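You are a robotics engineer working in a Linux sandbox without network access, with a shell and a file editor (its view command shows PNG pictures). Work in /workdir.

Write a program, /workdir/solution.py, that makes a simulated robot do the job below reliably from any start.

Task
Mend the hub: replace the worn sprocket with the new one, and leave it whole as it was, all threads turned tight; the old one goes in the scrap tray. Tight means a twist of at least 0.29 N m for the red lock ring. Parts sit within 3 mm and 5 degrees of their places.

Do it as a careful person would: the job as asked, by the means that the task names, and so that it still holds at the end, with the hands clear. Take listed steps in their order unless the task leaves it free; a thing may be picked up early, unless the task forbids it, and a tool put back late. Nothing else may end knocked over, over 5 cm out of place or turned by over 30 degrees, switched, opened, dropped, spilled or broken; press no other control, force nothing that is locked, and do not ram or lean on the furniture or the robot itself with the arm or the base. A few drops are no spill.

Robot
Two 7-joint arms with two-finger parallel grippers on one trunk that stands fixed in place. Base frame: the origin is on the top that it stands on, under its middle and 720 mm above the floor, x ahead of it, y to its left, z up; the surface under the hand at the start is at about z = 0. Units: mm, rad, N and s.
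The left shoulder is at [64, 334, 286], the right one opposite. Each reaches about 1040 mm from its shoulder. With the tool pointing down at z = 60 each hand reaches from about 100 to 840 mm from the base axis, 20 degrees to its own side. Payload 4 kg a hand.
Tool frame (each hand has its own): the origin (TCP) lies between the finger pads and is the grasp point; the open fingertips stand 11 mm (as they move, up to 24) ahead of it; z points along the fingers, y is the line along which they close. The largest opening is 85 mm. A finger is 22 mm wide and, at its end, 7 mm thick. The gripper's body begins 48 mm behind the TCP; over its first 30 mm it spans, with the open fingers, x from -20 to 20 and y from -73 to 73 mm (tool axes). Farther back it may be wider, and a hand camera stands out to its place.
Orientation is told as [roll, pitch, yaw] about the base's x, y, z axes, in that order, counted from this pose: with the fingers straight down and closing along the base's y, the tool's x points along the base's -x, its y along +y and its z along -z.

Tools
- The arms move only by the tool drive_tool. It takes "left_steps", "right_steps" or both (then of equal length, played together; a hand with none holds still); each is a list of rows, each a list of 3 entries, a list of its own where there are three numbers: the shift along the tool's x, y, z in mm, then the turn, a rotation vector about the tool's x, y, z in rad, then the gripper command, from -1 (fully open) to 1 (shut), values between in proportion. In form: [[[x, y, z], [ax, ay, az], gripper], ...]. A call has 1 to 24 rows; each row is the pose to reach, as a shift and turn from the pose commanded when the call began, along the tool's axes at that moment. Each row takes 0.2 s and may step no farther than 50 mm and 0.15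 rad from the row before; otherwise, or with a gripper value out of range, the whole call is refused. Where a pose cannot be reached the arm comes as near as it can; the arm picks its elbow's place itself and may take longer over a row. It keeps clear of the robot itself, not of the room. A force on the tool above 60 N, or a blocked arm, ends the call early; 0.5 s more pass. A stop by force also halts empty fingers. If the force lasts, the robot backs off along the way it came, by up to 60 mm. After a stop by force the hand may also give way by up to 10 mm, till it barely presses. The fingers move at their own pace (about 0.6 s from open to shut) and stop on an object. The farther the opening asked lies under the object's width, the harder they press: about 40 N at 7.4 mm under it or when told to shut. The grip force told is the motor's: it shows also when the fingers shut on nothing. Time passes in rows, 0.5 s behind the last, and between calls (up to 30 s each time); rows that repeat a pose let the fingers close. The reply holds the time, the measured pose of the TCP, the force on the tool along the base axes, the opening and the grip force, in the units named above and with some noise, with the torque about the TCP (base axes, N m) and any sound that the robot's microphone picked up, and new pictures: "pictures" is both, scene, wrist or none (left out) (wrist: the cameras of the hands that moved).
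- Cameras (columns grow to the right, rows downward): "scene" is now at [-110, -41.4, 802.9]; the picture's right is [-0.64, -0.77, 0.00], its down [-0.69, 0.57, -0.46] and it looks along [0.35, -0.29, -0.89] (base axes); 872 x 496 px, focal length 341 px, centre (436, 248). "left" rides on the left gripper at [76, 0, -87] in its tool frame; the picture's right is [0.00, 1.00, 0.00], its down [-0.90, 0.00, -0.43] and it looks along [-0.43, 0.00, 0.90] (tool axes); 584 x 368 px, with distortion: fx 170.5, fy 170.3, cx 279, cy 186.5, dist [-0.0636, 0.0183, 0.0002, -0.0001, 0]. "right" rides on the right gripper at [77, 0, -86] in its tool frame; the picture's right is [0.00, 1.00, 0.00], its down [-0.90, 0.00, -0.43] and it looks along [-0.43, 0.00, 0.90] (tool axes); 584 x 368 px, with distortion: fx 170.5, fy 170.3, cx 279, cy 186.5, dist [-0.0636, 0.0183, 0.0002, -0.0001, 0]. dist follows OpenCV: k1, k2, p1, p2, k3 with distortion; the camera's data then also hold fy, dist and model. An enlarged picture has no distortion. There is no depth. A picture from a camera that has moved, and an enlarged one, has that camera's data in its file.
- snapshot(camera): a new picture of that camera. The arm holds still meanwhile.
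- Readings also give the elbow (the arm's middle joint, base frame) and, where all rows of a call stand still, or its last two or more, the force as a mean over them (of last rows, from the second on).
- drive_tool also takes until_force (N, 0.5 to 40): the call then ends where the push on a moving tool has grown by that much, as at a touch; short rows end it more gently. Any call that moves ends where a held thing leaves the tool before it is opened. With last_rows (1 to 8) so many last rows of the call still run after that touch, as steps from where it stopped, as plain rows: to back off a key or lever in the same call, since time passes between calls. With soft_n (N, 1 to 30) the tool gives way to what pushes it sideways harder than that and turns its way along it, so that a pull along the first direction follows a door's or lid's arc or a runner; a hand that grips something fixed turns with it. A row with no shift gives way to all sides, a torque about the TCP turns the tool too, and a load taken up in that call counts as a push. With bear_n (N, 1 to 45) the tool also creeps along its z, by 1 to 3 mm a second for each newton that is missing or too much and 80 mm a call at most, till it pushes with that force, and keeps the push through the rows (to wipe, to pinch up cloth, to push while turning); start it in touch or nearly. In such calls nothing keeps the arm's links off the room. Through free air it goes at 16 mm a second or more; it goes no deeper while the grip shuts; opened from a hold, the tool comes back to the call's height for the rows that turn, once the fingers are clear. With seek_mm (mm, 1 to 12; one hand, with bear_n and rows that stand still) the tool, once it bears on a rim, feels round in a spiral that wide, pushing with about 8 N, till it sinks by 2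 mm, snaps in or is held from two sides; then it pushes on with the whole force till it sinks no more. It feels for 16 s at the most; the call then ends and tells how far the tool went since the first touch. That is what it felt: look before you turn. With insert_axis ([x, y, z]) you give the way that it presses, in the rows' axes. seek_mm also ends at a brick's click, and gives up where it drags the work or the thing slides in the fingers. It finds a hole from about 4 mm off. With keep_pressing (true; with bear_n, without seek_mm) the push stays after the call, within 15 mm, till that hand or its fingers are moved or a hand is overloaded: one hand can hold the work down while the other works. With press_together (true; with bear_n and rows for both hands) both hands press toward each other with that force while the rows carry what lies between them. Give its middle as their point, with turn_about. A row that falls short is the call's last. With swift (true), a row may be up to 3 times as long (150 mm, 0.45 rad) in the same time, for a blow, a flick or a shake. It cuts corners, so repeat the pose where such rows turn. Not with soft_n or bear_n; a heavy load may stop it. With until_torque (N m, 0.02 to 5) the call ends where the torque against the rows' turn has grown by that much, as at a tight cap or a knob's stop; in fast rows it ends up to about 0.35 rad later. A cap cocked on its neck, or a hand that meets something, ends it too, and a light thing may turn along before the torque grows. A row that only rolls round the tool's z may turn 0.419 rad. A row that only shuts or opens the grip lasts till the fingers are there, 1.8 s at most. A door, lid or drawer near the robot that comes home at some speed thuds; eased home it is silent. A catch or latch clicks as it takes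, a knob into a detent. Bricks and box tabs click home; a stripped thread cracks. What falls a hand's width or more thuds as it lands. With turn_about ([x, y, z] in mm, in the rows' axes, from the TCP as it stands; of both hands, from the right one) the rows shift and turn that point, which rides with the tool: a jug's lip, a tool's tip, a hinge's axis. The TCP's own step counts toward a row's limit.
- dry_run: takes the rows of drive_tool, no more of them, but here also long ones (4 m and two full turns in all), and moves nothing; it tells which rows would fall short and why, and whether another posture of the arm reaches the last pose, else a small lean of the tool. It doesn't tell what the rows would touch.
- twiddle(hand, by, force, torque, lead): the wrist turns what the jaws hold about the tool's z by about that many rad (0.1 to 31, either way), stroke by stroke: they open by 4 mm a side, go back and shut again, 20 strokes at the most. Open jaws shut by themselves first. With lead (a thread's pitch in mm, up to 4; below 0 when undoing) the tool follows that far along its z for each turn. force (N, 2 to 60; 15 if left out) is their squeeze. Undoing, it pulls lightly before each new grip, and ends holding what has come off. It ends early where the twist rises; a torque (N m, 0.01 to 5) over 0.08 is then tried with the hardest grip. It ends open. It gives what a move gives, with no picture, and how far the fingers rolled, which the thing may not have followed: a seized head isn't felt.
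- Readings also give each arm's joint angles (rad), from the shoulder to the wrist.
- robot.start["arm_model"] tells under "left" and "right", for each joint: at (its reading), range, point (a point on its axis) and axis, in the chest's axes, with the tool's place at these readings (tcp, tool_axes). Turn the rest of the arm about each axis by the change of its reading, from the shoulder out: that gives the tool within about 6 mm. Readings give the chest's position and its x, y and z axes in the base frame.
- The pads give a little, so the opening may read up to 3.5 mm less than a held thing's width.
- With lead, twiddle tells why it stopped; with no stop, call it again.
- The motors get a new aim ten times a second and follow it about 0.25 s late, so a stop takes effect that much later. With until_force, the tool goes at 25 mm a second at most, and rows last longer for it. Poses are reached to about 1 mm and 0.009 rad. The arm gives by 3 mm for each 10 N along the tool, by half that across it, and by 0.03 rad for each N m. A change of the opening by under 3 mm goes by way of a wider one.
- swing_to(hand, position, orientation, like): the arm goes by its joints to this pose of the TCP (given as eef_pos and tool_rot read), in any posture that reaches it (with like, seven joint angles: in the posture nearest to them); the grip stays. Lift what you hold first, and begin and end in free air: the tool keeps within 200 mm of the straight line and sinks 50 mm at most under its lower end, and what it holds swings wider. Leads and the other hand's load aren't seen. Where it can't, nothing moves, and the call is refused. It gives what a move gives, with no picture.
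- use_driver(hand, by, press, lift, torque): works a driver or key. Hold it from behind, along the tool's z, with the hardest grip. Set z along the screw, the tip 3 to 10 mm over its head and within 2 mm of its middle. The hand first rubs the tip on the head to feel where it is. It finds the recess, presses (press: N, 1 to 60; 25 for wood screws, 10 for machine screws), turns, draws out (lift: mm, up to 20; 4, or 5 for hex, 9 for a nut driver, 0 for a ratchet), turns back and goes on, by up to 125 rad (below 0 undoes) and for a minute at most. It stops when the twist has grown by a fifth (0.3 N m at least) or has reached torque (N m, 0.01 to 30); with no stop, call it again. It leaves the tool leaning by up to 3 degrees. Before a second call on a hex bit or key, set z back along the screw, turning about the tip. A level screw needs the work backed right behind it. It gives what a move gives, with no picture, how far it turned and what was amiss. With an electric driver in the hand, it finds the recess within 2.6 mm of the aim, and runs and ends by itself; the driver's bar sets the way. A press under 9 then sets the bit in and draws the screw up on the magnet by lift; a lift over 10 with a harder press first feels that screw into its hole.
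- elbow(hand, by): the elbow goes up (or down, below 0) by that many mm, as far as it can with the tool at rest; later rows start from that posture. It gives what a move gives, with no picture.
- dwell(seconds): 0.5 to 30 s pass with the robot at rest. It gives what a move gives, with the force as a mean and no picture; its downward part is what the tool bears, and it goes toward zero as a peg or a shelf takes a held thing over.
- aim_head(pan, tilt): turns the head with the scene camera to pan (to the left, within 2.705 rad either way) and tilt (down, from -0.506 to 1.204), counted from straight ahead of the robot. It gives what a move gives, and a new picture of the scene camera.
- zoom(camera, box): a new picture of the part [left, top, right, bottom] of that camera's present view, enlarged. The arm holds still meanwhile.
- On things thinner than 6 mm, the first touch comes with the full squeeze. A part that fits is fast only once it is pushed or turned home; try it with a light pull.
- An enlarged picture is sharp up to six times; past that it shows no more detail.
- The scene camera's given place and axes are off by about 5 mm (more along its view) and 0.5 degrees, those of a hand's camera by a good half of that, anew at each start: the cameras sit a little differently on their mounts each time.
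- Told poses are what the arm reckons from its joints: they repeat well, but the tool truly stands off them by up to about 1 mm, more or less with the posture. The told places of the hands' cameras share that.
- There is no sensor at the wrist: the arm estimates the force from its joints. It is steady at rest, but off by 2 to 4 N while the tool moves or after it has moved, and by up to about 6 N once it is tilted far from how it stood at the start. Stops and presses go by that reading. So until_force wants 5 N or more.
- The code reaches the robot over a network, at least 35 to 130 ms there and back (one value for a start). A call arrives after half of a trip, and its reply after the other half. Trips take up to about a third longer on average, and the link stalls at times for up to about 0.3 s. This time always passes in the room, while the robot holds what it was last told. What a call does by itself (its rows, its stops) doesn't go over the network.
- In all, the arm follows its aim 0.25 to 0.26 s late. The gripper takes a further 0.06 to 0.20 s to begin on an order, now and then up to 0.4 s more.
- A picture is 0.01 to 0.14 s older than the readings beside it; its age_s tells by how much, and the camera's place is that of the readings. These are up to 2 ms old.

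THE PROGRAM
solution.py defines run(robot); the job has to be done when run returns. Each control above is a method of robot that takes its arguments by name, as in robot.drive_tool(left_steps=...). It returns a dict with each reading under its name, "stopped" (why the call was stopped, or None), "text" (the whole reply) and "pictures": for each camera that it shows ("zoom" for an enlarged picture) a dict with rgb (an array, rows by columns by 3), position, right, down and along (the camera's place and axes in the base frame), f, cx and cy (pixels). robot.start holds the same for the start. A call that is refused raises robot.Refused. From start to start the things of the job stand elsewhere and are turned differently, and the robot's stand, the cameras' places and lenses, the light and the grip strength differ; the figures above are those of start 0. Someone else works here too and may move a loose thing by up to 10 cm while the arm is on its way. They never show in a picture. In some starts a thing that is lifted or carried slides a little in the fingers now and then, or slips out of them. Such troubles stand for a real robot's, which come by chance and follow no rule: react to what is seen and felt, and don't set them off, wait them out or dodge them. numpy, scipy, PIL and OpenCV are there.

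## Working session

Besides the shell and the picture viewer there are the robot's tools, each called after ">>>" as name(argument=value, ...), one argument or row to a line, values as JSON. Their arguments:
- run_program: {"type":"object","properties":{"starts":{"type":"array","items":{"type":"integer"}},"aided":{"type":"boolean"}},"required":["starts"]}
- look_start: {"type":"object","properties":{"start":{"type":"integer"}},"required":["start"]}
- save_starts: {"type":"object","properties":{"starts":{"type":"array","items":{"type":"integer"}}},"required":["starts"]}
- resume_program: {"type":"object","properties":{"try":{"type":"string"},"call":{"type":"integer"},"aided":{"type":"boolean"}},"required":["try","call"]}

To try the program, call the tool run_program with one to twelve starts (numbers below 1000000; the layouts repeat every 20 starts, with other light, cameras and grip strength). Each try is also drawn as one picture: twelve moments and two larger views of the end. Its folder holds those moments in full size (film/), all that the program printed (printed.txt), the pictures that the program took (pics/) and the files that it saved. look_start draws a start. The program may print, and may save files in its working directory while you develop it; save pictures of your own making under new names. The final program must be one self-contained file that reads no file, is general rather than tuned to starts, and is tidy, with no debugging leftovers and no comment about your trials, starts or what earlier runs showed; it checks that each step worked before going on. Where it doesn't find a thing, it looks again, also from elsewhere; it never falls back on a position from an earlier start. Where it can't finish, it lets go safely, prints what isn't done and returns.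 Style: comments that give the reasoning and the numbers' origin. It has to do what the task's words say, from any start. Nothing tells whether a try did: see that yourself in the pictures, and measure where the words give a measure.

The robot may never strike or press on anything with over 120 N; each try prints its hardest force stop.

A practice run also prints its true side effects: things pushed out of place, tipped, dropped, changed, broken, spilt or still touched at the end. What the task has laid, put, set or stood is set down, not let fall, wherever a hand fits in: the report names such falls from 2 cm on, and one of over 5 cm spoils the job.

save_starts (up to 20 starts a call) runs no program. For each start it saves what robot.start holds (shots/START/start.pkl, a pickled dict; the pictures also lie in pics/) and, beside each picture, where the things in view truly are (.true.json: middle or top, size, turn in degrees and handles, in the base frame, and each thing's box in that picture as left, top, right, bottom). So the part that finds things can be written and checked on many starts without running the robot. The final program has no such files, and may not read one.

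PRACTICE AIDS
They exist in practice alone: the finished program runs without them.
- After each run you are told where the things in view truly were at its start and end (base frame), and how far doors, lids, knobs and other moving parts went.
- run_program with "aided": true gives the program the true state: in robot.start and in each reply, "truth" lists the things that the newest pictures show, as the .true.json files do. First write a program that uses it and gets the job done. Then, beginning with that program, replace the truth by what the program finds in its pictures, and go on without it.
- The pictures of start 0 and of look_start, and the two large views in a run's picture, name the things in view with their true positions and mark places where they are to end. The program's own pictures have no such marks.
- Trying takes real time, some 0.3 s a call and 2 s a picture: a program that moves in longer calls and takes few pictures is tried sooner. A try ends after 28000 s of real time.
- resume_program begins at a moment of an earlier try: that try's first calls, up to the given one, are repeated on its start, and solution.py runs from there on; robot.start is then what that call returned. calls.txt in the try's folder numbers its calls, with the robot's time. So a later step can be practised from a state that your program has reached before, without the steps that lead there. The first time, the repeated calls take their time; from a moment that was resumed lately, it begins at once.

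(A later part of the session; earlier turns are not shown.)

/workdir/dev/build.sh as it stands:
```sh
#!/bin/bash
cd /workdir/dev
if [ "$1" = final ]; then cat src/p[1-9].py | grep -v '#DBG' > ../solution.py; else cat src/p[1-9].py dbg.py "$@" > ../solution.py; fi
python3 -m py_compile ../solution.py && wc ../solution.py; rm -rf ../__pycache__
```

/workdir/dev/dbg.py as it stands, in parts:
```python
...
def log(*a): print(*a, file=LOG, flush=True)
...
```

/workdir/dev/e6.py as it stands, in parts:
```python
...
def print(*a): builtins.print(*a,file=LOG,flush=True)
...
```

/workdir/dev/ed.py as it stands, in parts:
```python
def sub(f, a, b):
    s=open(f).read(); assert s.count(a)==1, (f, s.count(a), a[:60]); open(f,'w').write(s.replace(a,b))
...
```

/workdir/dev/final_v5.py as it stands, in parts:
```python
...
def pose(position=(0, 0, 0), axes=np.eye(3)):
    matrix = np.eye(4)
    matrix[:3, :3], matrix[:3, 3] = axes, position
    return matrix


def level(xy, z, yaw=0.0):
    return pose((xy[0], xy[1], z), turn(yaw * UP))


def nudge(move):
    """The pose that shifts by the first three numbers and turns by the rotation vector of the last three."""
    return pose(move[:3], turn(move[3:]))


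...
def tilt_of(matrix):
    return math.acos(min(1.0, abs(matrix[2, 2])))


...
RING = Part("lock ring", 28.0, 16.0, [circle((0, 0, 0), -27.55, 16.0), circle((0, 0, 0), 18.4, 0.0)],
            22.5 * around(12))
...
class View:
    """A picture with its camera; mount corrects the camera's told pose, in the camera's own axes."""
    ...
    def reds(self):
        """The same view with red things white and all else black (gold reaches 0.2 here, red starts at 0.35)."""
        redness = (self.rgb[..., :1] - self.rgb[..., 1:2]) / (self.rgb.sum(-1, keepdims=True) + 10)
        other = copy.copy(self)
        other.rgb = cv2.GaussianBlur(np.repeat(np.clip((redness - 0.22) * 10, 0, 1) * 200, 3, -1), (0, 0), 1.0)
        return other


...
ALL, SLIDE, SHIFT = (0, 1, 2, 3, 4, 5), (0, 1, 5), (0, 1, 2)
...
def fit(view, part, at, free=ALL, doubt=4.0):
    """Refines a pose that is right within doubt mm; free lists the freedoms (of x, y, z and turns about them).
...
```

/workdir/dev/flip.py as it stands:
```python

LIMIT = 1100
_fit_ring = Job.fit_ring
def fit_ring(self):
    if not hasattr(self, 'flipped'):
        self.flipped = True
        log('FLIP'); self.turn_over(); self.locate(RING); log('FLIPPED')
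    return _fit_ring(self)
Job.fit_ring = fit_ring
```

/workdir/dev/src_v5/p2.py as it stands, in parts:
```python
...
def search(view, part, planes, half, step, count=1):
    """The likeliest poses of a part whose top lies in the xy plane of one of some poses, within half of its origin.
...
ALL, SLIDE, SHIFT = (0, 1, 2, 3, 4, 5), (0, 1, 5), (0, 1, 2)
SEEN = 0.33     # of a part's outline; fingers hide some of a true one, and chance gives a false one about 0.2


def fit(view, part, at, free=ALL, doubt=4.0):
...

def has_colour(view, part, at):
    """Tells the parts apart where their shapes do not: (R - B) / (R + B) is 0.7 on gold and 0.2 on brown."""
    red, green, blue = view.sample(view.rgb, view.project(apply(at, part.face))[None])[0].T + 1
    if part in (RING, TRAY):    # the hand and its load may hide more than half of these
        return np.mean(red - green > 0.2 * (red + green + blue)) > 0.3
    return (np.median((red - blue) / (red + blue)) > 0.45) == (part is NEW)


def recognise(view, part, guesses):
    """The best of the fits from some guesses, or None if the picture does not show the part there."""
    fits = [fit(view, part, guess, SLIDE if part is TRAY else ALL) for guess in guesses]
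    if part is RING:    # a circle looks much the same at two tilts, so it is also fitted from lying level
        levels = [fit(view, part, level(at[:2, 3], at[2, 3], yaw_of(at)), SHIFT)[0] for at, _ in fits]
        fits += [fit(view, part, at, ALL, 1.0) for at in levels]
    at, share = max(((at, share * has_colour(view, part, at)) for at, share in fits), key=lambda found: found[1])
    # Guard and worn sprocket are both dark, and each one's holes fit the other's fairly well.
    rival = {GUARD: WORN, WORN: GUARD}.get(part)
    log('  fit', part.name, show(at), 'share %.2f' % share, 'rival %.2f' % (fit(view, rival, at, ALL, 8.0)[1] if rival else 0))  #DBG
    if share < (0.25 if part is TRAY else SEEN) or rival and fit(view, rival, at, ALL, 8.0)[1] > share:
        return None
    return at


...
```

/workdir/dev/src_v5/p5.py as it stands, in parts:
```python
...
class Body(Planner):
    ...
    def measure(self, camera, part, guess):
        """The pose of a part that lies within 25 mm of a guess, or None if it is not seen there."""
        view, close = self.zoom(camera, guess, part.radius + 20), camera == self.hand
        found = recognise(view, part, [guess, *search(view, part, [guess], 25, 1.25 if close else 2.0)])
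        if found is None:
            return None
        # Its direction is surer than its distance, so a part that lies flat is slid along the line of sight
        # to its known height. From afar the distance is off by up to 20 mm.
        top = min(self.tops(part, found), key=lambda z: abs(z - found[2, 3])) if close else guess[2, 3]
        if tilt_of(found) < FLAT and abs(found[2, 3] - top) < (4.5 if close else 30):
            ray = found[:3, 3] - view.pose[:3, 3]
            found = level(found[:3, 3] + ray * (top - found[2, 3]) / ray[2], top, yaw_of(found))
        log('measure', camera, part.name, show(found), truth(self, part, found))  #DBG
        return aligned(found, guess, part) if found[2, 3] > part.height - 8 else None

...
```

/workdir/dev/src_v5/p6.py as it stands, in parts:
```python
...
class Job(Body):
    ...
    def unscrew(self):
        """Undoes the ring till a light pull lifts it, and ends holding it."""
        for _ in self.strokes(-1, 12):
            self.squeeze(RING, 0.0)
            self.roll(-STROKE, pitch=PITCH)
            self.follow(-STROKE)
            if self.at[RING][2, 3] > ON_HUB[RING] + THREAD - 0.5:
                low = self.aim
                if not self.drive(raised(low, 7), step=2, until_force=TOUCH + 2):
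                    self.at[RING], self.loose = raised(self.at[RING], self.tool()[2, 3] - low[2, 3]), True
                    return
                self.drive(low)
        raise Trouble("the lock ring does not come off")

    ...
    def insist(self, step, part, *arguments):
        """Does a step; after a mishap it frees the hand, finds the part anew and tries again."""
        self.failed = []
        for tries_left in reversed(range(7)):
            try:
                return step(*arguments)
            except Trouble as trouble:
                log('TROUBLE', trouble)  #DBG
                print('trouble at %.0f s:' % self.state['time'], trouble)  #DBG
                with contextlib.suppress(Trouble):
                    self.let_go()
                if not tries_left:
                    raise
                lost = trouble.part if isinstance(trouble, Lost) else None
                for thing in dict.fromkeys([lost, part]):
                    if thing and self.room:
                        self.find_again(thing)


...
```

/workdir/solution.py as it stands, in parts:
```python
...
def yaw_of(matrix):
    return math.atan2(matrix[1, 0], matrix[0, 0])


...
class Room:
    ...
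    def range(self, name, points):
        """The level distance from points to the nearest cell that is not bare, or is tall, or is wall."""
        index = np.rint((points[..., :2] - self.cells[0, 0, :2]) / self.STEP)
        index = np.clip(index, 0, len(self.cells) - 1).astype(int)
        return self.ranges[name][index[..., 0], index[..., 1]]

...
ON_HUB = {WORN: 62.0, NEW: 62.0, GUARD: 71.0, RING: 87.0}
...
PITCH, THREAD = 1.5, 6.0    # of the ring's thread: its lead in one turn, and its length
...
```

```bash
cd /workdir/dev; cat > t27.py <<'E'
import sys,re,glob,json,numpy as np,math,pickle
from PIL import Image
sys.path.insert(0,'/workdir/dev')
import final_v5 as S
from final_v5 import *
from multiprocessing import Pool
def cases(d):
    L=open(d+'/log.txt').read().split('\n')
    pics=sorted(glob.glob(d+'/pics/*_zoom.png'),key=lambda p:int(p.split('/')[-1].split('_')[0]))
    zi=[i for i,l in enumerate(L) if re.match(r'   #\d+ zoom',l)]
    if len(zi)!=len(pics): print('mismatch',d,len(zi),len(pics)); return []
    mounts={}; out=[]
    for i,p in zip(zi,pics):
        for l in L[:i]:
            m=re.match(r'calibrate (\w+) \[([^\]]*)\]',l)
            if m: mounts[m[1]]=nudge(np.array(m[2].split(),float)/[1,1,1,57,57,57])
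        cam=L[i].split()[-1]
        m=re.match(r'  fit lock ring \[\s*(\S+)\s+(\S+)\s+(\S+)\s*\] yaw \S+ tilt \[\s*(\S+)\s+(\S+)\s*\] share (\S+)',L[i+1])
        if m and cam in mounts and L[i+2].startswith('measure '+cam):
            x,y,z,a,b,s=map(float,m.groups())
            if z<20 and s>0.4: out.append((p,mounts[cam],(x,y,z),math.hypot(a,b),s))
    return out
def load(p,mount):
    j=json.load(open(p[:-3]+'json')); j['rgb']=np.asarray(Image.open(p).convert('RGB')); return View(j,mount)
def one(c):
    p,mount,xyz,t,s=c; v=load(p,mount); ray=np.array(xyz)-v.pose[:3,3]
    g=level(np.array(xyz)+ray*(16-xyz[2])/ray[2],16)
    a,sa=fit(v,RING,g,SLIDE); b,sb=fit(v,RING,a,ALL,1.0)
    r,sr=fit(v.reds(),RING,g,SHIFT); r2,sr2=fit(v,RING,r,ALL,1.0)
    return '%s z %.1f t %.1f s %.2f | slide %.2f -> z %.1f t %.1f s %.2f | red z %.1f %.2f -> z %.1f t %.1f s %.2f'%(p[14:],xyz[2],t,s,sa,b[2,3],math.degrees(tilt_of(b)),sb,r[2,3],sr,r2[2,3],math.degrees(tilt_of(r2)),sr2)
if __name__=='__main__':
    C=[c for d in sorted(glob.glob('/workdir/runs/034*')) for c in cases(d)]
    pickle.dump(C,open('/tmp/ringcases.pkl','wb'))
    for c in C:
        if c[2][2]<12.5 or c[3]>4: print(one(c))
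    print(len(C))
    for c in C[::9]: print(one(c))
E
python3 t27.py
```

```text
034_start333/pics/229_zoom.png z 6.1 t 6.1 s 0.54 | slide 0.60 -> z 14.7 t 1.5 s 0.54 | red z 12.0 0.45 -> z 14.6 t 2.3 s 0.67
034_start333/pics/231_zoom.png z 5.7 t 7.2 s 0.59 | slide 0.64 -> z 14.2 t 1.6 s 0.63 | red z 12.0 0.45 -> z 14.4 t 2.1 s 0.67
034_start333/pics/361_zoom.png z 14.7 t 5.3 s 0.62 | slide 0.45 -> z 14.5 t 2.5 s 0.58 | red z 12.9 0.38 -> z 14.5 t 2.5 s 0.61
034_start333/pics/370_zoom.png z 5.9 t 5.8 s 0.56 | slide 0.62 -> z 15.1 t 0.5 s 0.62 | red z 12.7 0.45 -> z 15.5 t 2.4 s 0.66
034_start334/pics/418_zoom.png z 10.9 t 1.5 s 0.60 | slide 0.37 -> z 17.4 t 1.2 s 0.44 | red z 12.9 0.31 -> z 13.0 t 2.6 s 0.57
034_start337/pics/404_zoom.png z 8.7 t 2.5 s 0.54 | slide 0.55 -> z 14.2 t 0.7 s 0.61 | red z 11.8 0.45 -> z 13.8 t 2.0 s 0.58
034_start337/pics/424_zoom.png z -0.2 t 8.2 s 0.61 | slide 0.54 -> z 14.0 t 0.4 s 0.61 | red z 11.4 0.41 -> z 10.5 t 3.1 s 0.58
034_start337/pics/426_zoom.png z 1.6 t 7.2 s 0.61 | slide 0.53 -> z 14.3 t 0.2 s 0.58 | red z 11.6 0.41 -> z 14.1 t 1.8 s 0.62
034_start337/pics/427_zoom.png z 1.8 t 4.5 s 0.56 | slide 0.57 -> z 14.4 t 0.0 s 0.62 | red z 11.4 0.41 -> z 11.3 t 2.8 s 0.53
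034_start337/pics/428_zoom.png z 1.0 t 7.7 s 0.63 | slide 0.57 -> z 14.2 t 0.3 s 0.63 | red z 11.4 0.42 -> z 10.2 t 2.9 s 0.54
034_start337/pics/429_zoom.png z 0.4 t 1.1 s 0.59 | slide 0.33 -> z 13.9 t 2.0 s 0.62 | red z 11.4 0.44 -> z 13.9 t 1.9 s 0.59
034_start338/pics/307_zoom.png z 5.6 t 7.6 s 0.55 | slide 0.55 -> z 14.9 t 0.7 s 0.58 | red z 12.5 0.44 -> z 15.0 t 2.6 s 0.55
034_start338/pics/308_zoom.png z 0.3 t 1.6 s 0.59 | slide 0.34 -> z 14.4 t 2.1 s 0.55 | red z 12.5 0.44 -> z 14.2 t 2.1 s 0.58
034_start338/pics/309_zoom.png z 8.8 t 2.8 s 0.55 | slide 0.53 -> z 15.7 t 1.1 s 0.53 | red z 12.5 0.43 -> z 14.6 t 2.5 s 0.52
034_start338/pics/314_zoom.png z 5.8 t 5.6 s 0.59 | slide 0.61 -> z 15.1 t 1.0 s 0.57 | red z 12.5 0.45 -> z 14.9 t 1.8 s 0.63
034_start338/pics/316_zoom.png z 7.9 t 1.4 s 0.58 | slide 0.64 -> z 15.1 t 0.7 s 0.61 | red z 12.4 0.46 -> z 15.1 t 2.0 s 0.59
034_start339/pics/286_zoom.png z 1.1 t 2.8 s 0.56 | slide 0.45 -> z 13.5 t 0.7 s 0.46 | red z 11.6 0.43 -> z 13.9 t 1.7 s 0.50
034_start339/pics/288_zoom.png z 10.4 t 0.6 s 0.53 | slide 0.40 -> z 13.6 t 0.5 s 0.50 | red z 11.4 0.42 -> z 14.3 t 2.8 s 0.53
108
034_start332/pics/082_zoom.png z 14.8 t 0.2 s 0.56 | slide 0.47 -> z 14.8 t 0.1 s 0.57 | red z 16.6 0.28 -> z 14.9 t 0.1 s 0.56
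034_start332/pics/332_zoom.png z 15.2 t 0.1 s 0.58 | slide 0.53 -> z 15.2 t 0.1 s 0.58 | red z 16.0 0.35 -> z 15.2 t 0.1 s 0.58
034_start333/pics/365_zoom.png z 15.4 t 1.3 s 0.68 | slide 0.64 -> z 15.4 t 1.2 s 0.69 | red z 12.6 0.45 -> z 15.3 t 2.1 s 0.64
034_start334/pics/105_zoom.png z 15.1 t 0.2 s 0.64 | slide 0.60 -> z 15.0 t 0.3 s 0.64 | red z 16.2 0.43 -> z 15.1 t 0.2 s 0.64
034_start334/pics/446_zoom.png z 14.2 t 0.5 s 0.65 | slide 0.55 -> z 14.2 t 0.8 s 0.63 | red z 13.1 0.28 -> z 14.2 t 0.8 s 0.62
034_start335/pics/316_zoom.png z 15.1 t 2.7 s 0.59 | slide 0.47 -> z 15.1 t 2.7 s 0.57 | red z 12.3 0.70 -> z 15.2 t 2.7 s 0.58
034_start336/pics/396_zoom.png z 14.4 t 2.2 s 0.57 | slide 0.47 -> z 14.4 t 2.1 s 0.56 | red z 13.4 0.28 -> z 14.5 t 2.1 s 0.57
034_start337/pics/083_zoom.png z 15.0 t 0.4 s 0.68 | slide 0.55 -> z 15.0 t 0.4 s 0.68 | red z 15.3 0.38 -> z 15.0 t 0.4 s 0.68
034_start337/pics/391_zoom.png z 15.8 t 2.2 s 0.71 | slide 0.66 -> z 15.9 t 2.5 s 0.71 | red z 13.5 0.68 -> z 15.8 t 2.3 s 0.71
034_start338/pics/081_zoom.png z 14.7 t 0.4 s 0.62 | slide 0.51 -> z 14.7 t 0.3 s 0.58 | red z 16.5 0.29 -> z 14.7 t 0.3 s 0.58
034_start338/pics/316_zoom.png z 7.9 t 1.4 s 0.58 | slide 0.64 -> z 15.1 t 0.7 s 0.61 | red z 12.4 0.46 -> z 15.1 t 2.0 s 0.59
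034_start339/pics/212_zoom.png z 14.3 t 0.8 s 0.46 | slide 0.31 -> z 15.3 t 0.8 s 0.52 | red z 13.6 0.22 -> z 14.2 t 0.8 s 0.46
```

```bash
cd /workdir/dev; cat ed.py; cat > /tmp/e.py <<'E'
from ed import *
sub('src/p2.py', '''def has_colour(view, part, at):''', '''def at_height(view, at, top):
    """The level pose at a height that lies on the same line of sight as at."""
    ray = at[:3, 3] - view.pose[:3, 3]
    return level(at[:3, 3] + ray * (top - at[2, 3]) / ray[2], top, yaw_of(at))


def has_colour(view, part, at):''')
sub('src/p2.py', '''        fits += [fit(view, part, at, ALL, 1.0) for at in levels]
''', '''        fits += [fit(view, part, at, ALL, 1.0) for at in levels]
        # A groove in its underside can pass for the rim, which makes it seem to lie inside the bench.
        for n, (at, _) in enumerate(fits):
            if at[2, 3] < part.height - NEAR:
                fits[n] = fit(view, part, fit(view, part, at_height(view, at, part.height), SLIDE)[0], ALL, 1.0)
''')
sub('src/p2.py', '''chance gives a false one about 0.2
''', '''chance gives a false one about 0.2
NEAR = 4.5      # the most that a part's height is off by, as a hand's camera sees it from close by
''')
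sub('src/p5.py', '''< (4.5 if close else 30):
            ray = found[:3, 3] - view.pose[:3, 3]
            found = level(found[:3, 3] + ray * (top - found[2, 3]) / ray[2], top, yaw_of(found))
''', '''< (NEAR if close else 30):
            found = at_height(view, found, top)
''')
sub('src/p6.py', '''            if self.at[RING][2, 3] > ON_HUB[RING] + THREAD - 0.5:''', '''            if self.loose or self.at[RING][2, 3] > ON_HUB[RING] + THREAD - 0.5:''')
sub('src/p6.py', 'reversed(range(7))', 'reversed(range(12))')
E
PYTHONPATH=. python3 /tmp/e.py && ./build.sh final && python3 lint.py && cp ../solution.py new_v6.py && cat > t28.py <<'E'
import sys,pickle,numpy as np,math
import final_v5 as A, new_v6 as B
from t27 import load
import json
from PIL import Image
C=pickle.load(open('/tmp/ringcases.pkl','rb'))
def run(M,c):
    p,mount,xyz,t,s=c
    j=json.load(open(p[:-3]+'json')); j['rgb']=np.asarray(Image.open(p).convert('RGB')); v=M.View(j,mount)
    ray=np.array(xyz)-v.pose[:3,3]
    g=M.level(np.array(xyz)+ray*(16-xyz[2])/ray[2]+[2,-2,0],16)
    f=M.recognise(v,M.RING,[g,*M.search(v,M.RING,[g],25,1.25)])
    return (np.nan,np.nan) if f is None else (f[2,3],math.degrees(M.tilt_of(f)))
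for M in (A,B):
    R=np.array([run(M,c) for c in C])
    print(M.__name__, 'none',np.isnan(R[:,0]).sum(),'off',(np.abs(R[:,0]-16)>4.5).sum(),'tilted',(R[:,1]>5).sum(),len(R))
E
python3 t28.py
```

```text
def sub(f, a, b):
    s=open(f).read(); assert s.count(a)==1, (f, s.count(a), a[:60]); open(f,'w').write(s.replace(a,b))
def between(f, start, end, new):
    s=open(f).read(); i=s.index(start); j=s.index(end, i) if end else len(s); open(f,'w').write(s[:i]+new+s[j:])
 1381  9725 73641 ../solution.py
unused ['_', 'run']
undefined ['refusal', 'trouble']
self attrs undefined []
long []
final_v5 none 0 off 19 tilted 15 108
new_v6 none 0 off 0 tilted 2 108
```

```bash
cd /workdir/dev && sed -i 's/LIMIT = 1100/LIMIT = 1600/' flip.py && ./build.sh flip.py
```

```text
 1434 10116 77070 ../solution.py
```

>>> run_program(
  starts=[333,334,336,337,338,340,341,342,343,344,345,346],
)

```text
start 333: the program ran to its end; ended at 561 s after 326 calls; force stops 0; side effects: none; picture: runs/035_start333/film.png
truly, at the start (base frame, mm): new sprocket middle [778.0, 76.0, 21.0], turned -152.0 degrees; black chain guard middle [550.0, 140.0, 67.0], turned 180.0 degrees; red lock ring middle [550.0, 140.0, 79.0], turned 180.0 degrees; worn sprocket middle [550.0, 140.0, 60.0], turned 180.0 degrees; scrap tray top [320.0, 110.0, 4.0], turned 180.0 degrees; scrap tray middle [320.0, 110.0, 13.0], turned 180.0 degrees; leaflet middle [650.0, -186.0, 133.0], turned 176.0 degrees
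truly, at the end (base frame, mm): new sprocket middle [550.0, 140.0, 60.0], turned 180.0 degrees; black chain guard middle [550.0, 139.0, 67.0], turned -180.0 degrees; red lock ring middle [550.0, 140.0, 79.0], turned -34.0 degrees; worn sprocket middle [321.0, 110.0, 6.0], turned 120.0 degrees; scrap tray top [320.0, 110.0, 4.0], turned 180.0 degrees
trouble at 409 s: the lock ring was upside down
The hub is mended; its lock ring bore a twist of 0.71 N m.
time 561

start 334: the program ran to its end; ended at 586 s after 342 calls; force stops 0; side effects: none; picture: runs/035_start334/film.png
truly, at the start (base frame, mm): new sprocket middle [325.0, 97.0, 21.0], turned -64.0 degrees; black chain guard middle [260.0, -100.0, 67.0], turned -90.0 degrees; red lock ring middle [260.0, -100.0, 79.0], turned -90.0 degrees; worn sprocket middle [260.0, -100.0, 60.0], turned -90.0 degrees; scrap tray top [290.0, -330.0, 4.0], turned -90.0 degrees; scrap tray middle [290.0, -330.0, 13.0], turned -90.0 degrees; leaflet middle [595.0, -155.0, 133.0], turned -102.0 degrees; sprocket rest middle [325.0, 97.0, 10.0], turned -64.0 degrees
truly, at the end (base frame, mm): new sprocket middle [260.0, -100.0, 60.0], turned -90.0 degrees; black chain guard middle [260.0, -100.0, 67.0], turned -90.0 degrees; red lock ring middle [260.0, -100.0, 79.0], turned 85.0 degrees; worn sprocket middle [288.0, -326.0, 6.0], turned -100.0 degrees; scrap tray top [290.0, -330.0, 4.0], turned -90.0 degrees
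trouble at 164 s: stopped in row 3 (left hand): the held thing left the tool; the commanded pose is now the measured one
trouble at 415 s: the lock ring was upside down
trouble at 436 s: stopped in row 8 (left hand): the held thing left the tool; the commanded pose is now the measured one
The hub is mended; its lock ring bore a twist of 0.74 N m.
time 586

start 336: the program ran to its end; ended at 839 s after 466 calls; force stops 0; side effects: none; picture: runs/035_start336/film.png
truly, at the start (base frame, mm): new sprocket middle [802.0, -28.0, 21.0], turned 164.0 degrees; black chain guard middle [600.0, 90.0, 67.0], turned -180.0 degrees; red lock ring middle [600.0, 90.0, 79.0], turned -180.0 degrees; worn sprocket middle [600.0, 90.0, 60.0], turned -180.0 degrees; scrap tray top [370.0, 60.0, 4.0], turned -180.0 degrees; leaflet middle [704.0, -285.0, 133.0], turned 173.0 degrees; scrap tray middle [370.0, 60.0, 13.0], turned -180.0 degrees
truly, at the end (base frame, mm): new sprocket middle [600.0, 90.0, 60.0], turned -180.0 degrees; black chain guard middle [600.0, 90.0, 67.0], turned -180.0 degrees; red lock ring middle [600.0, 90.0, 79.0], turned -154.0 degrees; worn sprocket middle [367.0, 57.0, 6.0], turned 160.0 degrees; scrap tray top [370.0, 60.0, 4.0], turned -180.0 degrees
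trouble at 382 s: the lock ring does not lie right at the hub
trouble at 412 s: the lock ring does not lie right at the hub
trouble at 456 s: the lock ring does not lie right at the hub
trouble at 548 s: stopped in row 4 (right hand): the held thing left the tool; the commanded pose is now the measured one
trouble at 685 s: the lock ring was upside down
The hub is mended; its lock ring bore a twist of 0.73 N m.
time 839

start 337: the program ran to its end; ended at 600 s after 340 calls; force stops 0; side effects: none; picture: runs/035_start337/film.png
truly, at the start (base frame, mm): new sprocket middle [744.0, 194.0, 21.0], turned -148.0 degrees; black chain guard middle [600.0, 140.0, 67.0], turned 180.0 degrees; red lock ring middle [600.0, 140.0, 79.0], turned 180.0 degrees; worn sprocket middle [600.0, 140.0, 60.0], turned 180.0 degrees; scrap tray top [370.0, 110.0, 4.0], turned 180.0 degrees; scrap tray middle [370.0, 110.0, 13.0], turned 180.0 degrees
truly, at the end (base frame, mm): new sprocket middle [600.0, 140.0, 60.0], turned -180.0 degrees; black chain guard middle [600.0, 140.0, 67.0], turned -180.0 degrees; red lock ring middle [600.0, 140.0, 79.0], turned -2.0 degrees; worn sprocket middle [372.0, 112.0, 6.0], turned 140.0 degrees; scrap tray top [370.0, 110.0, 4.0], turned 180.0 degrees
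trouble at 218 s: stopped in row 12 (left hand): the held thing left the tool; the commanded pose is now the measured one
trouble at 446 s: the lock ring was upside down
The hub is mended; its lock ring bore a twist of 0.68 N m.
time 600

start 338: the program ran to its end; ended at 609 s after 361 calls; force stops 0; side effects: none; picture: runs/035_start338/film.png
truly, at the start (base frame, mm): new sprocket middle [147.0, 125.0, 21.0], turned -103.0 degrees; black chain guard middle [210.0, -50.0, 67.0], turned -90.0 degrees; red lock ring middle [210.0, -50.0, 79.0], turned -90.0 degrees; worn sprocket middle [210.0, -50.0, 60.0], turned -90.0 degrees; scrap tray top [240.0, -280.0, 4.0], turned -90.0 degrees; leaflet middle [546.0, -120.0, 133.0], turned -104.0 degrees; scrap tray middle [240.0, -280.0, 13.0], turned -90.0 degrees
truly, at the end (base frame, mm): new sprocket middle [210.0, -50.0, 60.0], turned -90.0 degrees; black chain guard middle [210.0, -50.0, 67.0], turned -90.0 degrees; red lock ring middle [210.0, -50.0, 79.0], turned 84.0 degrees; worn sprocket middle [237.0, -278.0, 6.0], turned -1.0 degrees; scrap tray top [240.0, -280.0, 4.0], turned -90.0 degrees
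trouble at 112 s: stopped in row 8 (left hand): the held thing left the tool; the commanded pose is now the measured one
trouble at 332 s: stopped in row 8 (left hand): the held thing left the tool; the commanded pose is now the measured one
trouble at 451 s: the lock ring was upside down
The hub is mended; its lock ring bore a twist of 0.79 N m.
time 609

start 340: the program ran to its end; ended at 569 s after 330 calls; force stops 0; side effects: none; picture: runs/035_start340/film.png
truly, at the start (base frame, mm): new sprocket middle [184.0, 47.0, 21.0], turned -129.0 degrees; black chain guard middle [260.0, -100.0, 67.0], turned -90.0 degrees; red lock ring middle [260.0, -100.0, 79.0], turned -90.0 degrees; worn sprocket middle [260.0, -100.0, 60.0], turned -90.0 degrees; scrap tray top [290.0, -330.0, 4.0], turned -90.0 degrees; leaflet middle [669.0, -184.0, 133.0], turned -101.0 degrees; scrap tray middle [290.0, -330.0, 13.0], turned -90.0 degrees
truly, at the end (base frame, mm): new sprocket middle [260.0, -100.0, 60.0], turned -150.0 degrees; black chain guard middle [260.0, -100.0, 67.0], turned -90.0 degrees; red lock ring middle [260.0, -100.0, 79.0], turned 55.0 degrees; worn sprocket middle [294.0, -328.0, 6.0], turned -20.0 degrees; scrap tray top [290.0, -330.0, 4.0], turned -90.0 degrees
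trouble at 332 s: the lock ring does not lie right at the hub
trouble at 412 s: the lock ring was upside down
The hub is mended; its lock ring bore a twist of 0.82 N m.
time 569

start 341: the program ran to its end; ended at 564 s after 334 calls; force stops 0; side effects: none; picture: runs/035_start341/film.png
truly, at the start (base frame, mm): new sprocket middle [789.0, 250.0, 21.0], turned -158.0 degrees; black chain guard middle [600.0, 140.0, 67.0], turned 180.0 degrees; red lock ring middle [600.0, 140.0, 79.0], turned 180.0 degrees; worn sprocket middle [600.0, 140.0, 60.0], turned 180.0 degrees; scrap tray top [370.0, 110.0, 4.0], turned 180.0 degrees; scrap tray middle [370.0, 110.0, 13.0], turned 180.0 degrees; leaflet middle [564.0, -268.0, 133.0], turned -169.0 degrees; sprocket rest middle [789.0, 250.0, 10.0], turned -158.0 degrees
truly, at the end (base frame, mm): new sprocket middle [600.0, 140.0, 60.0], turned -180.0 degrees; black chain guard middle [600.0, 139.0, 67.0], turned 180.0 degrees; red lock ring middle [600.0, 140.0, 79.0], turned -3.0 degrees; worn sprocket middle [372.0, 112.0, 6.0], turned 139.0 degrees; scrap tray top [370.0, 110.0, 4.0], turned 180.0 degrees
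trouble at 313 s: the lock ring has been moved
trouble at 424 s: the lock ring was upside down
The hub is mended; its lock ring bore a twist of 0.73 N m.
time 564

start 342: the program ran to its end; ended at 639 s after 368 calls; force stops 0; side effects: none; picture: runs/035_start342/film.png
truly, at the start (base frame, mm): new sprocket middle [190.0, 85.0, 21.0], turned -77.0 degrees; black chain guard middle [210.0, -150.0, 67.0], turned -90.0 degrees; red lock ring middle [210.0, -150.0, 79.0], turned -90.0 degrees; worn sprocket middle [210.0, -150.0, 60.0], turned -90.0 degrees; scrap tray top [240.0, -380.0, 4.0], turned -90.0 degrees; scrap tray middle [240.0, -380.0, 13.0], turned -90.0 degrees; leaflet middle [598.0, -260.0, 133.0], turned -74.0 degrees
truly, at the end (base frame, mm): new sprocket middle [210.0, -150.0, 60.0], turned -90.0 degrees; black chain guard middle [210.0, -150.0, 67.0], turned -90.0 degrees; red lock ring middle [210.0, -150.0, 79.0], turned 147.0 degrees; worn sprocket middle [242.0, -379.0, 6.0], turned -20.0 degrees; scrap tray top [240.0, -380.0, 4.0], turned -90.0 degrees
trouble at 333 s: the lock ring does not lie right at the hub
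trouble at 364 s: the lock ring does not lie right at the hub
trouble at 386 s: the fingers came down on top of the lock ring
trouble at 486 s: the lock ring was upside down
The hub is mended; its lock ring bore a twist of 0.68 N m.
time 639

start 343: the program ran to its end; ended at 570 s after 325 calls; force stops 0; side effects: none; picture: runs/035_start343/film.png
truly, at the start (base frame, mm): new sprocket middle [341.0, 149.0, 21.0], turned -63.0 degrees; black chain guard middle [210.0, 50.0, 67.0], turned -90.0 degrees; red lock ring middle [210.0, 50.0, 79.0], turned -90.0 degrees; worn sprocket middle [210.0, 50.0, 60.0], turned -90.0 degrees; scrap tray top [240.0, -180.0, 4.0], turned -90.0 degrees; leaflet middle [616.0, -10.0, 133.0], turned -77.0 degrees; scrap tray middle [240.0, -180.0, 13.0], turned -90.0 degrees; sprocket rest middle [341.0, 149.0, 10.0], turned -63.0 degrees
truly, at the end (base frame, mm): new sprocket middle [210.0, 50.0, 60.0], turned -30.0 degrees; black chain guard middle [210.0, 50.0, 67.0], turned -89.0 degrees; red lock ring middle [210.0, 50.0, 79.0], turned 65.0 degrees; worn sprocket middle [243.0, -181.0, 6.0], turned -80.0 degrees; scrap tray top [240.0, -180.0, 4.0], turned -90.0 degrees
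trouble at 425 s: the lock ring was upside down
The hub is mended; its lock ring bore a twist of 0.68 N m.
time 570

start 344: the program ran to its end; ended at 879 s after 447 calls; force stops 0; side effects: none; picture: runs/035_start344/film.png
truly, at the start (base frame, mm): new sprocket middle [347.0, 142.0, 21.0], turned -93.0 degrees; black chain guard middle [260.0, 0.0, 67.0], turned -90.0 degrees; red lock ring middle [260.0, 0.0, 79.0], turned -90.0 degrees; worn sprocket middle [260.0, 0.0, 60.0], turned -90.0 degrees; scrap tray top [290.0, -230.0, 4.0], turned -90.0 degrees; leaflet middle [552.0, 122.0, 133.0], turned -93.0 degrees; sprocket rest middle [347.0, 142.0, 10.0], turned -93.0 degrees; scrap tray middle [290.0, -230.0, 13.0], turned -90.0 degrees
truly, at the end (base frame, mm): new sprocket middle [260.0, 0.0, 60.0], turned -150.0 degrees; black chain guard middle [260.0, 0.0, 67.0], turned -90.0 degrees; red lock ring middle [260.0, 0.0, 79.0], turned -23.0 degrees; worn sprocket middle [289.0, -229.0, 6.0], turned -140.0 degrees; scrap tray top [290.0, -230.0, 4.0], turned -90.0 degrees
trouble at 431 s: stopped in row 10 (left hand): the held thing left the tool; the commanded pose is now the measured one
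trouble at 458 s: stopped in row 16 (left hand): the held thing left the tool; the commanded pose is now the measured one
trouble at 545 s: stopped in row 3 (right hand): the held thing left the tool; the commanded pose is now the measured one
trouble at 591 s: the lock ring does not lie right at the hub
trouble at 737 s: the lock ring was upside down
The hub is mended; its lock ring bore a twist of 0.69 N m.
time 879

start 345: the program ran to its end; ended at 851 s after 483 calls; force stops 0; side effects: none; picture: runs/035_start345/film.png
truly, at the start (base frame, mm): new sprocket middle [374.0, 547.0, 21.0], turned -156.0 degrees; black chain guard middle [290.0, 347.0, 67.0], turned -135.0 degrees; red lock ring middle [290.0, 347.0, 79.0], turned -135.0 degrees; worn sprocket middle [290.0, 347.0, 60.0], turned -135.0 degrees; scrap tray top [148.0, 163.0, 4.0], turned -135.0 degrees; sprocket rest middle [374.0, 547.0, 10.0], turned -156.0 degrees; leaflet middle [539.0, 255.0, 133.0], turned -134.0 degrees; scrap tray middle [148.0, 163.0, 13.0], turned -135.0 degrees
truly, at the end (base frame, mm): new sprocket middle [290.0, 346.0, 60.0], turned 165.0 degrees; black chain guard middle [290.0, 347.0, 67.0], turned -135.0 degrees; red lock ring middle [290.0, 347.0, 79.0], turned 161.0 degrees; worn sprocket middle [148.0, 160.0, 6.0], turned -100.0 degrees; scrap tray top [148.0, 163.0, 4.0], turned -135.0 degrees
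trouble at 140 s: stopped in row 8 (left hand): the held thing left the tool; the commanded pose is now the measured one
trouble at 250 s: stopped in row 9 (right hand): the held thing left the tool; the commanded pose is now the measured one
trouble at 434 s: the lock ring has been moved
trouble at 468 s: the lock ring does not lie right at the hub
trouble at 514 s: the lock ring does not lie right at the hub
trouble at 558 s: stopped in row 8 (left hand): the held thing left the tool; the commanded pose is now the measured one
trouble at 695 s: the lock ring was upside down
The hub is mended; its lock ring bore a twist of 0.65 N m.
time 850

start 346: the program ran to its end; ended at 472 s after 262 calls; force stops 0; side effects: none; picture: runs/035_start346/film.png
truly, at the start (base frame, mm): new sprocket middle [842.0, 30.0, 21.0], turned 164.0 degrees; black chain guard middle [600.0, 140.0, 67.0], turned 180.0 degrees; red lock ring middle [600.0, 140.0, 79.0], turned 180.0 degrees; worn sprocket middle [600.0, 140.0, 60.0], turned 180.0 degrees; scrap tray top [370.0, 110.0, 4.0], turned 180.0 degrees; scrap tray middle [370.0, 110.0, 13.0], turned 180.0 degrees; leaflet middle [680.0, -265.0, 133.0], turned -169.0 degrees
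truly, at the end (base frame, mm): new sprocket middle [600.0, 140.0, 60.0], turned 180.0 degrees; black chain guard middle [600.0, 140.0, 67.0], turned 180.0 degrees; red lock ring middle [600.0, 140.0, 79.0], turned -125.0 degrees; worn sprocket middle [368.0, 106.0, 6.0], turned 160.0 degrees; scrap tray top [370.0, 110.0, 4.0], turned 180.0 degrees
trouble at 241 s: stopped in row 5 (left hand): the held thing left the tool; the commanded pose is now the measured one
trouble at 319 s: stopped in row 9 (left hand): the held thing left the tool; the commanded pose is now the measured one
The hub is mended; its lock ring bore a twist of 0.67 N m.
time 472
```

```bash
cd /workdir/dev; cat > /tmp/e.py <<'E'
from ed import *
sub('src/p6.py', '''                print('trouble at %.0f s:' % self.state['time'], trouble)  #DBG
''', '')
sub('src/p6.py', '''                    raise
                lost =''', '''                    raise
                print(f"Trying again: {trouble}.")
                lost =''')
E
PYTHONPATH=. python3 /tmp/e.py && ./build.sh final && python3 lint.py && cp ../solution.py final_v6.py && rm -rf src_v6 && cp -r src src_v6; diff final_v5.py ../solution.py; grep -nE 'DBG|log\(|open\(' ../solution.py
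```

```text
 1382  9728 73692 ../solution.py
unused ['_', 'run']
undefined ['refusal', 'trouble']
self attrs undefined []
long []
278a279
> NEAR = 4.5      # the most that a part's height is off by, as a hand's camera sees it from close by
303a305,310
> def at_height(view, at, top):
>     """The level pose at a height that lies on the same line of sight as at."""
>     ray = at[:3, 3] - view.pose[:3, 3]
>     return level(at[:3, 3] + ray * (top - at[2, 3]) / ray[2], top, yaw_of(at))
> 
> 
317a325,328
>         # A groove in its underside can pass for the rim, which makes it seem to lie inside the bench.
>         for n, (at, _) in enumerate(fits):
>             if at[2, 3] < part.height - NEAR:
>                 fits[n] = fit(view, part, fit(view, part, at_height(view, at, part.height), SLIDE)[0], ALL, 1.0)
889,891c900,901
<         if tilt_of(found) < FLAT and abs(found[2, 3] - top) < (4.5 if close else 30):
<             ray = found[:3, 3] - view.pose[:3, 3]
<             found = level(found[:3, 3] + ray * (top - found[2, 3]) / ray[2], top, yaw_of(found))
---
>         if tilt_of(found) < FLAT and abs(found[2, 3] - top) < (NEAR if close else 30):
>             found = at_height(view, found, top)
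1211c1221
<             if self.at[RING][2, 3] > ON_HUB[RING] + THREAD - 0.5:
---
>             if self.loose or self.at[RING][2, 3] > ON_HUB[RING] + THREAD - 0.5:
1342c1352
<         for tries_left in reversed(range(7)):
---
>         for tries_left in reversed(range(12)):
1349a1360
>                 print(f"Trying again: {trouble}.")
224:        flat = cv2.GaussianBlur(np.log(view.sample(view.rgb, spots) + 25), (0, 0), 0.7)
474:        logs = np.log(cv2.GaussianBlur(view.rgb, (0, 0), 1.2) + 8)
```

>>> run_program(
  starts=[400,401,402,403,404,405,406,407,408,409,410,411],
)

```text
start 400: the program ran to its end; ended at 437 s after 272 calls; force stops 0; side effects: none; picture: runs/036_start400/film.png
truly, at the start (base frame, mm): new sprocket middle [184.0, 47.0, 21.0], turned -129.0 degrees; black chain guard middle [260.0, -100.0, 67.0], turned -90.0 degrees; red lock ring middle [260.0, -100.0, 79.0], turned -90.0 degrees; worn sprocket middle [260.0, -100.0, 60.0], turned -90.0 degrees; scrap tray top [290.0, -330.0, 4.0], turned -90.0 degrees; scrap tray middle [290.0, -330.0, 13.0], turned -90.0 degrees; leaflet middle [669.0, -184.0, 133.0], turned -101.0 degrees
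truly, at the end (base frame, mm): new sprocket middle [260.0, -100.0, 60.0], turned -90.0 degrees; black chain guard middle [260.0, -100.0, 67.0], turned -90.0 degrees; red lock ring middle [260.0, -100.0, 79.0], turned -37.0 degrees; worn sprocket middle [293.0, -328.0, 6.0], turned -20.0 degrees; scrap tray top [290.0, -330.0, 4.0], turned -90.0 degrees
Trying again: stopped in row 9 (left hand): the held thing left the tool; the commanded pose is now the measured one.
Trying again: the chain guard is not in sight.
The hub is mended; its lock ring bore a twist of 0.66 N m.

start 401: the program ran to its end; ended at 409 s after 236 calls; force stops 0; side effects: none; picture: runs/036_start401/film.png
truly, at the start (base frame, mm): new sprocket middle [789.0, 250.0, 21.0], turned -158.0 degrees; black chain guard middle [600.0, 140.0, 67.0], turned -180.0 degrees; red lock ring middle [600.0, 140.0, 79.0], turned -180.0 degrees; worn sprocket middle [600.0, 140.0, 60.0], turned -180.0 degrees; scrap tray top [370.0, 110.0, 4.0], turned -180.0 degrees; leaflet middle [564.0, -267.0, 133.0], turned -169.0 degrees; scrap tray middle [370.0, 110.0, 13.0], turned -180.0 degrees; sprocket rest middle [789.0, 250.0, 10.0], turned -158.0 degrees
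truly, at the end (base frame, mm): new sprocket middle [600.0, 140.0, 60.0], turned 180.0 degrees; black chain guard middle [600.0, 140.0, 67.0], turned 179.0 degrees; red lock ring middle [600.0, 140.0, 79.0], turned -129.0 degrees; worn sprocket middle [369.0, 107.0, 6.0], turned 160.0 degrees; scrap tray top [370.0, 110.0, 4.0], turned -180.0 degrees
The hub is mended; its lock ring bore a twist of 0.72 N m.

start 402: the program ran to its end; ended at 393 s after 235 calls; force stops 0; side effects: none; picture: runs/036_start402/film.png
truly, at the start (base frame, mm): new sprocket middle [190.0, 85.0, 21.0], turned -77.0 degrees; black chain guard middle [210.0, -150.0, 67.0], turned -90.0 degrees; red lock ring middle [210.0, -150.0, 79.0], turned -90.0 degrees; worn sprocket middle [210.0, -150.0, 60.0], turned -90.0 degrees; scrap tray top [240.0, -380.0, 4.0], turned -90.0 degrees; leaflet middle [598.0, -260.0, 133.0], turned -74.0 degrees; scrap tray middle [240.0, -380.0, 13.0], turned -90.0 degrees
truly, at the end (base frame, mm): new sprocket middle [210.0, -150.0, 60.0], turned -90.0 degrees; black chain guard middle [210.0, -150.0, 67.0], turned -90.0 degrees; red lock ring middle [210.0, -150.0, 79.0], turned -37.0 degrees; worn sprocket middle [244.0, -378.0, 6.0], turned -20.0 degrees; scrap tray top [240.0, -380.0, 4.0], turned -90.0 degrees
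The hub is mended; its lock ring bore a twist of 0.69 N m.

start 403: the program ran to its end; ended at 483 s after 275 calls; force stops 0; side effects: none; picture: runs/036_start403/film.png
truly, at the start (base frame, mm): new sprocket middle [341.0, 149.0, 21.0], turned -63.0 degrees; black chain guard middle [210.0, 50.0, 67.0], turned -90.0 degrees; red lock ring middle [210.0, 50.0, 79.0], turned -90.0 degrees; worn sprocket middle [210.0, 50.0, 60.0], turned -90.0 degrees; scrap tray top [240.0, -180.0, 4.0], turned -90.0 degrees; leaflet middle [616.0, -10.0, 133.0], turned -77.0 degrees; scrap tray middle [240.0, -180.0, 13.0], turned -90.0 degrees; sprocket rest middle [341.0, 149.0, 10.0], turned -63.0 degrees
truly, at the end (base frame, mm): new sprocket middle [210.0, 50.0, 60.0], turned -90.0 degrees; black chain guard middle [210.0, 50.0, 67.0], turned -90.0 degrees; red lock ring middle [210.0, 50.0, 79.0], turned -22.0 degrees; worn sprocket middle [242.0, -179.0, 6.0], turned -20.0 degrees; scrap tray top [240.0, -180.0, 4.0], turned -90.0 degrees
Trying again: stopped in row 9 (right hand): the held thing left the tool; the commanded pose is now the measured one.
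Trying again: stopped in row 9 (right hand): the held thing left the tool; the commanded pose is now the measured one.
The hub is mended; its lock ring bore a twist of 0.70 N m.

start 404: the program ran to its end; ended at 549 s after 278 calls; force stops 0; side effects: none; picture: runs/036_start404/film.png
truly, at the start (base frame, mm): new sprocket middle [347.0, 142.0, 21.0], turned -93.0 degrees; black chain guard middle [260.0, 0.0, 67.0], turned -90.0 degrees; red lock ring middle [260.0, 0.0, 79.0], turned -90.0 degrees; worn sprocket middle [260.0, 0.0, 60.0], turned -90.0 degrees; scrap tray top [290.0, -230.0, 4.0], turned -90.0 degrees; leaflet middle [552.0, 122.0, 133.0], turned -93.0 degrees; sprocket rest middle [347.0, 142.0, 10.0], turned -93.0 degrees; scrap tray middle [290.0, -230.0, 13.0], turned -90.0 degrees
truly, at the end (base frame, mm): new sprocket middle [260.0, 0.0, 60.0], turned -150.0 degrees; black chain guard middle [260.0, 0.0, 67.0], turned -90.0 degrees; red lock ring middle [260.0, 0.0, 79.0], turned 100.0 degrees; worn sprocket middle [288.0, -226.0, 6.0], turned -160.0 degrees; scrap tray top [290.0, -230.0, 4.0], turned -90.0 degrees
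Trying again: stopped in row 9 (left hand): the held thing left the tool; the commanded pose is now the measured one.
The hub is mended; its lock ring bore a twist of 0.72 N m.

start 405: the program ran to its end; ended at 437 s after 243 calls; force stops 0; side effects: none; picture: runs/036_start405/film.png
truly, at the start (base frame, mm): new sprocket middle [374.0, 547.0, 21.0], turned -156.0 degrees; black chain guard middle [290.0, 347.0, 67.0], turned -135.0 degrees; red lock ring middle [290.0, 347.0, 79.0], turned -135.0 degrees; worn sprocket middle [290.0, 347.0, 60.0], turned -135.0 degrees; scrap tray top [148.0, 163.0, 4.0], turned -135.0 degrees; sprocket rest middle [374.0, 547.0, 10.0], turned -156.0 degrees; leaflet middle [539.0, 255.0, 133.0], turned -134.0 degrees; scrap tray middle [148.0, 163.0, 13.0], turned -135.0 degrees
truly, at the end (base frame, mm): new sprocket middle [289.0, 347.0, 60.0], turned 165.0 degrees; black chain guard middle [290.0, 347.0, 67.0], turned -135.0 degrees; red lock ring middle [290.0, 347.0, 79.0], turned -71.0 degrees; worn sprocket middle [149.0, 160.0, 6.0], turned -100.0 degrees; scrap tray top [148.0, 163.0, 4.0], turned -135.0 degrees
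The hub is mended; its lock ring bore a twist of 0.66 N m.

start 406: the program ran to its end; ended at 473 s after 257 calls; force stops 0; side effects: none; picture: runs/036_start406/film.png
truly, at the start (base frame, mm): new sprocket middle [842.0, 30.0, 21.0], turned 164.0 degrees; black chain guard middle [600.0, 140.0, 67.0], turned 180.0 degrees; red lock ring middle [600.0, 140.0, 79.0], turned 180.0 degrees; worn sprocket middle [600.0, 140.0, 60.0], turned 180.0 degrees; scrap tray top [370.0, 110.0, 4.0], turned 180.0 degrees; leaflet middle [680.0, -265.0, 133.0], turned -169.0 degrees; scrap tray middle [370.0, 110.0, 13.0], turned 180.0 degrees
truly, at the end (base frame, mm): new sprocket middle [600.0, 139.0, 60.0], turned -180.0 degrees; black chain guard middle [600.0, 139.0, 67.0], turned -180.0 degrees; red lock ring middle [600.0, 140.0, 79.0], turned -129.0 degrees; worn sprocket middle [366.0, 105.0, 6.0], turned 160.0 degrees; scrap tray top [370.0, 110.0, 4.0], turned 180.0 degrees
Trying again: stopped in row 12 (left hand): the held thing left the tool; the commanded pose is now the measured one.
The hub is mended; its lock ring bore a twist of 0.72 N m.

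start 407: the program ran to its end; ended at 453 s after 269 calls; force stops 0; side effects: none; picture: runs/036_start407/film.png
truly, at the start (base frame, mm): new sprocket middle [729.0, 106.0, 21.0], turned 160.0 degrees; black chain guard middle [500.0, 90.0, 67.0], turned 180.0 degrees; red lock ring middle [500.0, 90.0, 79.0], turned 180.0 degrees; worn sprocket middle [500.0, 90.0, 60.0], turned 180.0 degrees; scrap tray top [270.0, 60.0, 4.0], turned 180.0 degrees; leaflet middle [548.0, -189.0, 133.0], turned -169.0 degrees; scrap tray middle [270.0, 60.0, 13.0], turned 180.0 degrees; sprocket rest middle [729.0, 106.0, 10.0], turned 160.0 degrees
truly, at the end (base frame, mm): new sprocket middle [500.0, 90.0, 60.0], turned 120.0 degrees; black chain guard middle [500.0, 89.0, 67.0], turned 180.0 degrees; red lock ring middle [500.0, 90.0, 79.0], turned -128.0 degrees; worn sprocket middle [272.0, 57.0, 6.0], turned 120.0 degrees; scrap tray top [270.0, 60.0, 4.0], turned 180.0 degrees
The hub is mended; its lock ring bore a twist of 0.66 N m.

start 408: the program ran to its end; ended at 387 s after 236 calls; force stops 0; side effects: none; picture: runs/036_start408/film.png
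truly, at the start (base frame, mm): new sprocket middle [182.0, 92.0, 21.0], turned -115.0 degrees; black chain guard middle [260.0, -100.0, 67.0], turned -90.0 degrees; red lock ring middle [260.0, -100.0, 79.0], turned -90.0 degrees; worn sprocket middle [260.0, -100.0, 60.0], turned -90.0 degrees; scrap tray top [290.0, -330.0, 4.0], turned -90.0 degrees; leaflet middle [648.0, -177.0, 133.0], turned -96.0 degrees; scrap tray middle [290.0, -330.0, 13.0], turned -90.0 degrees
truly, at the end (base frame, mm): new sprocket middle [260.0, -100.0, 60.0], turned -90.0 degrees; black chain guard middle [260.0, -100.0, 67.0], turned -90.0 degrees; red lock ring middle [260.0, -100.0, 79.0], turned -34.0 degrees; worn sprocket middle [293.0, -328.0, 6.0], turned -20.0 degrees; scrap tray top [290.0, -330.0, 4.0], turned -90.0 degrees
The hub is mended; its lock ring bore a twist of 0.71 N m.

start 409: the program ran to its end; ended at 428 s after 251 calls; force stops 0; side effects: none; picture: runs/036_start409/film.png
truly, at the start (base frame, mm): new sprocket middle [692.0, 169.0, 21.0], turned -143.0 degrees; black chain guard middle [550.0, 90.0, 67.0], turned -180.0 degrees; red lock ring middle [550.0, 90.0, 79.0], turned -180.0 degrees; worn sprocket middle [550.0, 90.0, 60.0], turned -180.0 degrees; scrap tray top [320.0, 60.0, 4.0], turned -180.0 degrees; scrap tray middle [320.0, 60.0, 13.0], turned -180.0 degrees; leaflet middle [558.0, -236.0, 133.0], turned -167.0 degrees; sprocket rest middle [692.0, 169.0, 10.0], turned -143.0 degrees
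truly, at the end (base frame, mm): new sprocket middle [550.0, 90.0, 60.0], turned -120.0 degrees; black chain guard middle [550.0, 90.0, 67.0], turned 180.0 degrees; red lock ring middle [550.0, 90.0, 79.0], turned -124.0 degrees; worn sprocket middle [323.0, 62.0, 6.0], turned 120.0 degrees; scrap tray top [320.0, 60.0, 4.0], turned 180.0 degrees
Trying again: stopped in row 9 (left hand): the held thing left the tool; the commanded pose is now the measured one.
The hub is mended; its lock ring bore a twist of 0.70 N m.

start 410: the program ran to its end; ended at 421 s after 242 calls; force stops 0; side effects: none; picture: runs/036_start410/film.png
truly, at the start (base frame, mm): new sprocket middle [801.0, 177.0, 21.0], turned 148.0 degrees; black chain guard middle [550.0, 140.0, 67.0], turned 180.0 degrees; red lock ring middle [550.0, 140.0, 79.0], turned 180.0 degrees; worn sprocket middle [550.0, 140.0, 60.0], turned 180.0 degrees; scrap tray top [320.0, 110.0, 4.0], turned 180.0 degrees; scrap tray middle [320.0, 110.0, 13.0], turned 180.0 degrees; leaflet middle [677.0, -246.0, 133.0], turned 161.0 degrees
truly, at the end (base frame, mm): new sprocket middle [550.0, 140.0, 60.0], turned -180.0 degrees; black chain guard middle [550.0, 140.0, 67.0], turned 180.0 degrees; red lock ring middle [550.0, 140.0, 79.0], turned -127.0 degrees; worn sprocket middle [318.0, 108.0, 6.0], turned 160.0 degrees; scrap tray top [320.0, 110.0, 4.0], turned 180.0 degrees
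The hub is mended; its lock ring bore a twist of 0.67 N m.

start 411: the program ran to its end; ended at 498 s after 287 calls; force stops 0; side effects: none; picture: runs/036_start411/film.png
truly, at the start (base frame, mm): new sprocket middle [773.0, 43.0, 21.0], turned -151.0 degrees; black chain guard middle [600.0, 90.0, 67.0], turned -180.0 degrees; red lock ring middle [600.0, 90.0, 79.0], turned -180.0 degrees; worn sprocket middle [600.0, 90.0, 60.0], turned -180.0 degrees; scrap tray top [370.0, 60.0, 4.0], turned -180.0 degrees; leaflet middle [556.0, -303.0, 133.0], turned -172.0 degrees; scrap tray middle [370.0, 60.0, 13.0], turned -180.0 degrees
truly, at the end (base frame, mm): new sprocket middle [600.0, 90.0, 60.0], turned -180.0 degrees; black chain guard middle [600.0, 90.0, 67.0], turned 179.0 degrees; red lock ring middle [600.0, 90.0, 79.0], turned -130.0 degrees; worn sprocket middle [368.0, 57.0, 6.0], turned 160.0 degrees; scrap tray top [370.0, 60.0, 4.0], turned -180.0 degrees
Trying again: the chain guard is not seen in the fingers.
Trying again: the new sprocket is not seen in the fingers.
Trying again: the fingers missed the lock ring.
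The hub is mended; its lock ring bore a twist of 0.70 N m.
```

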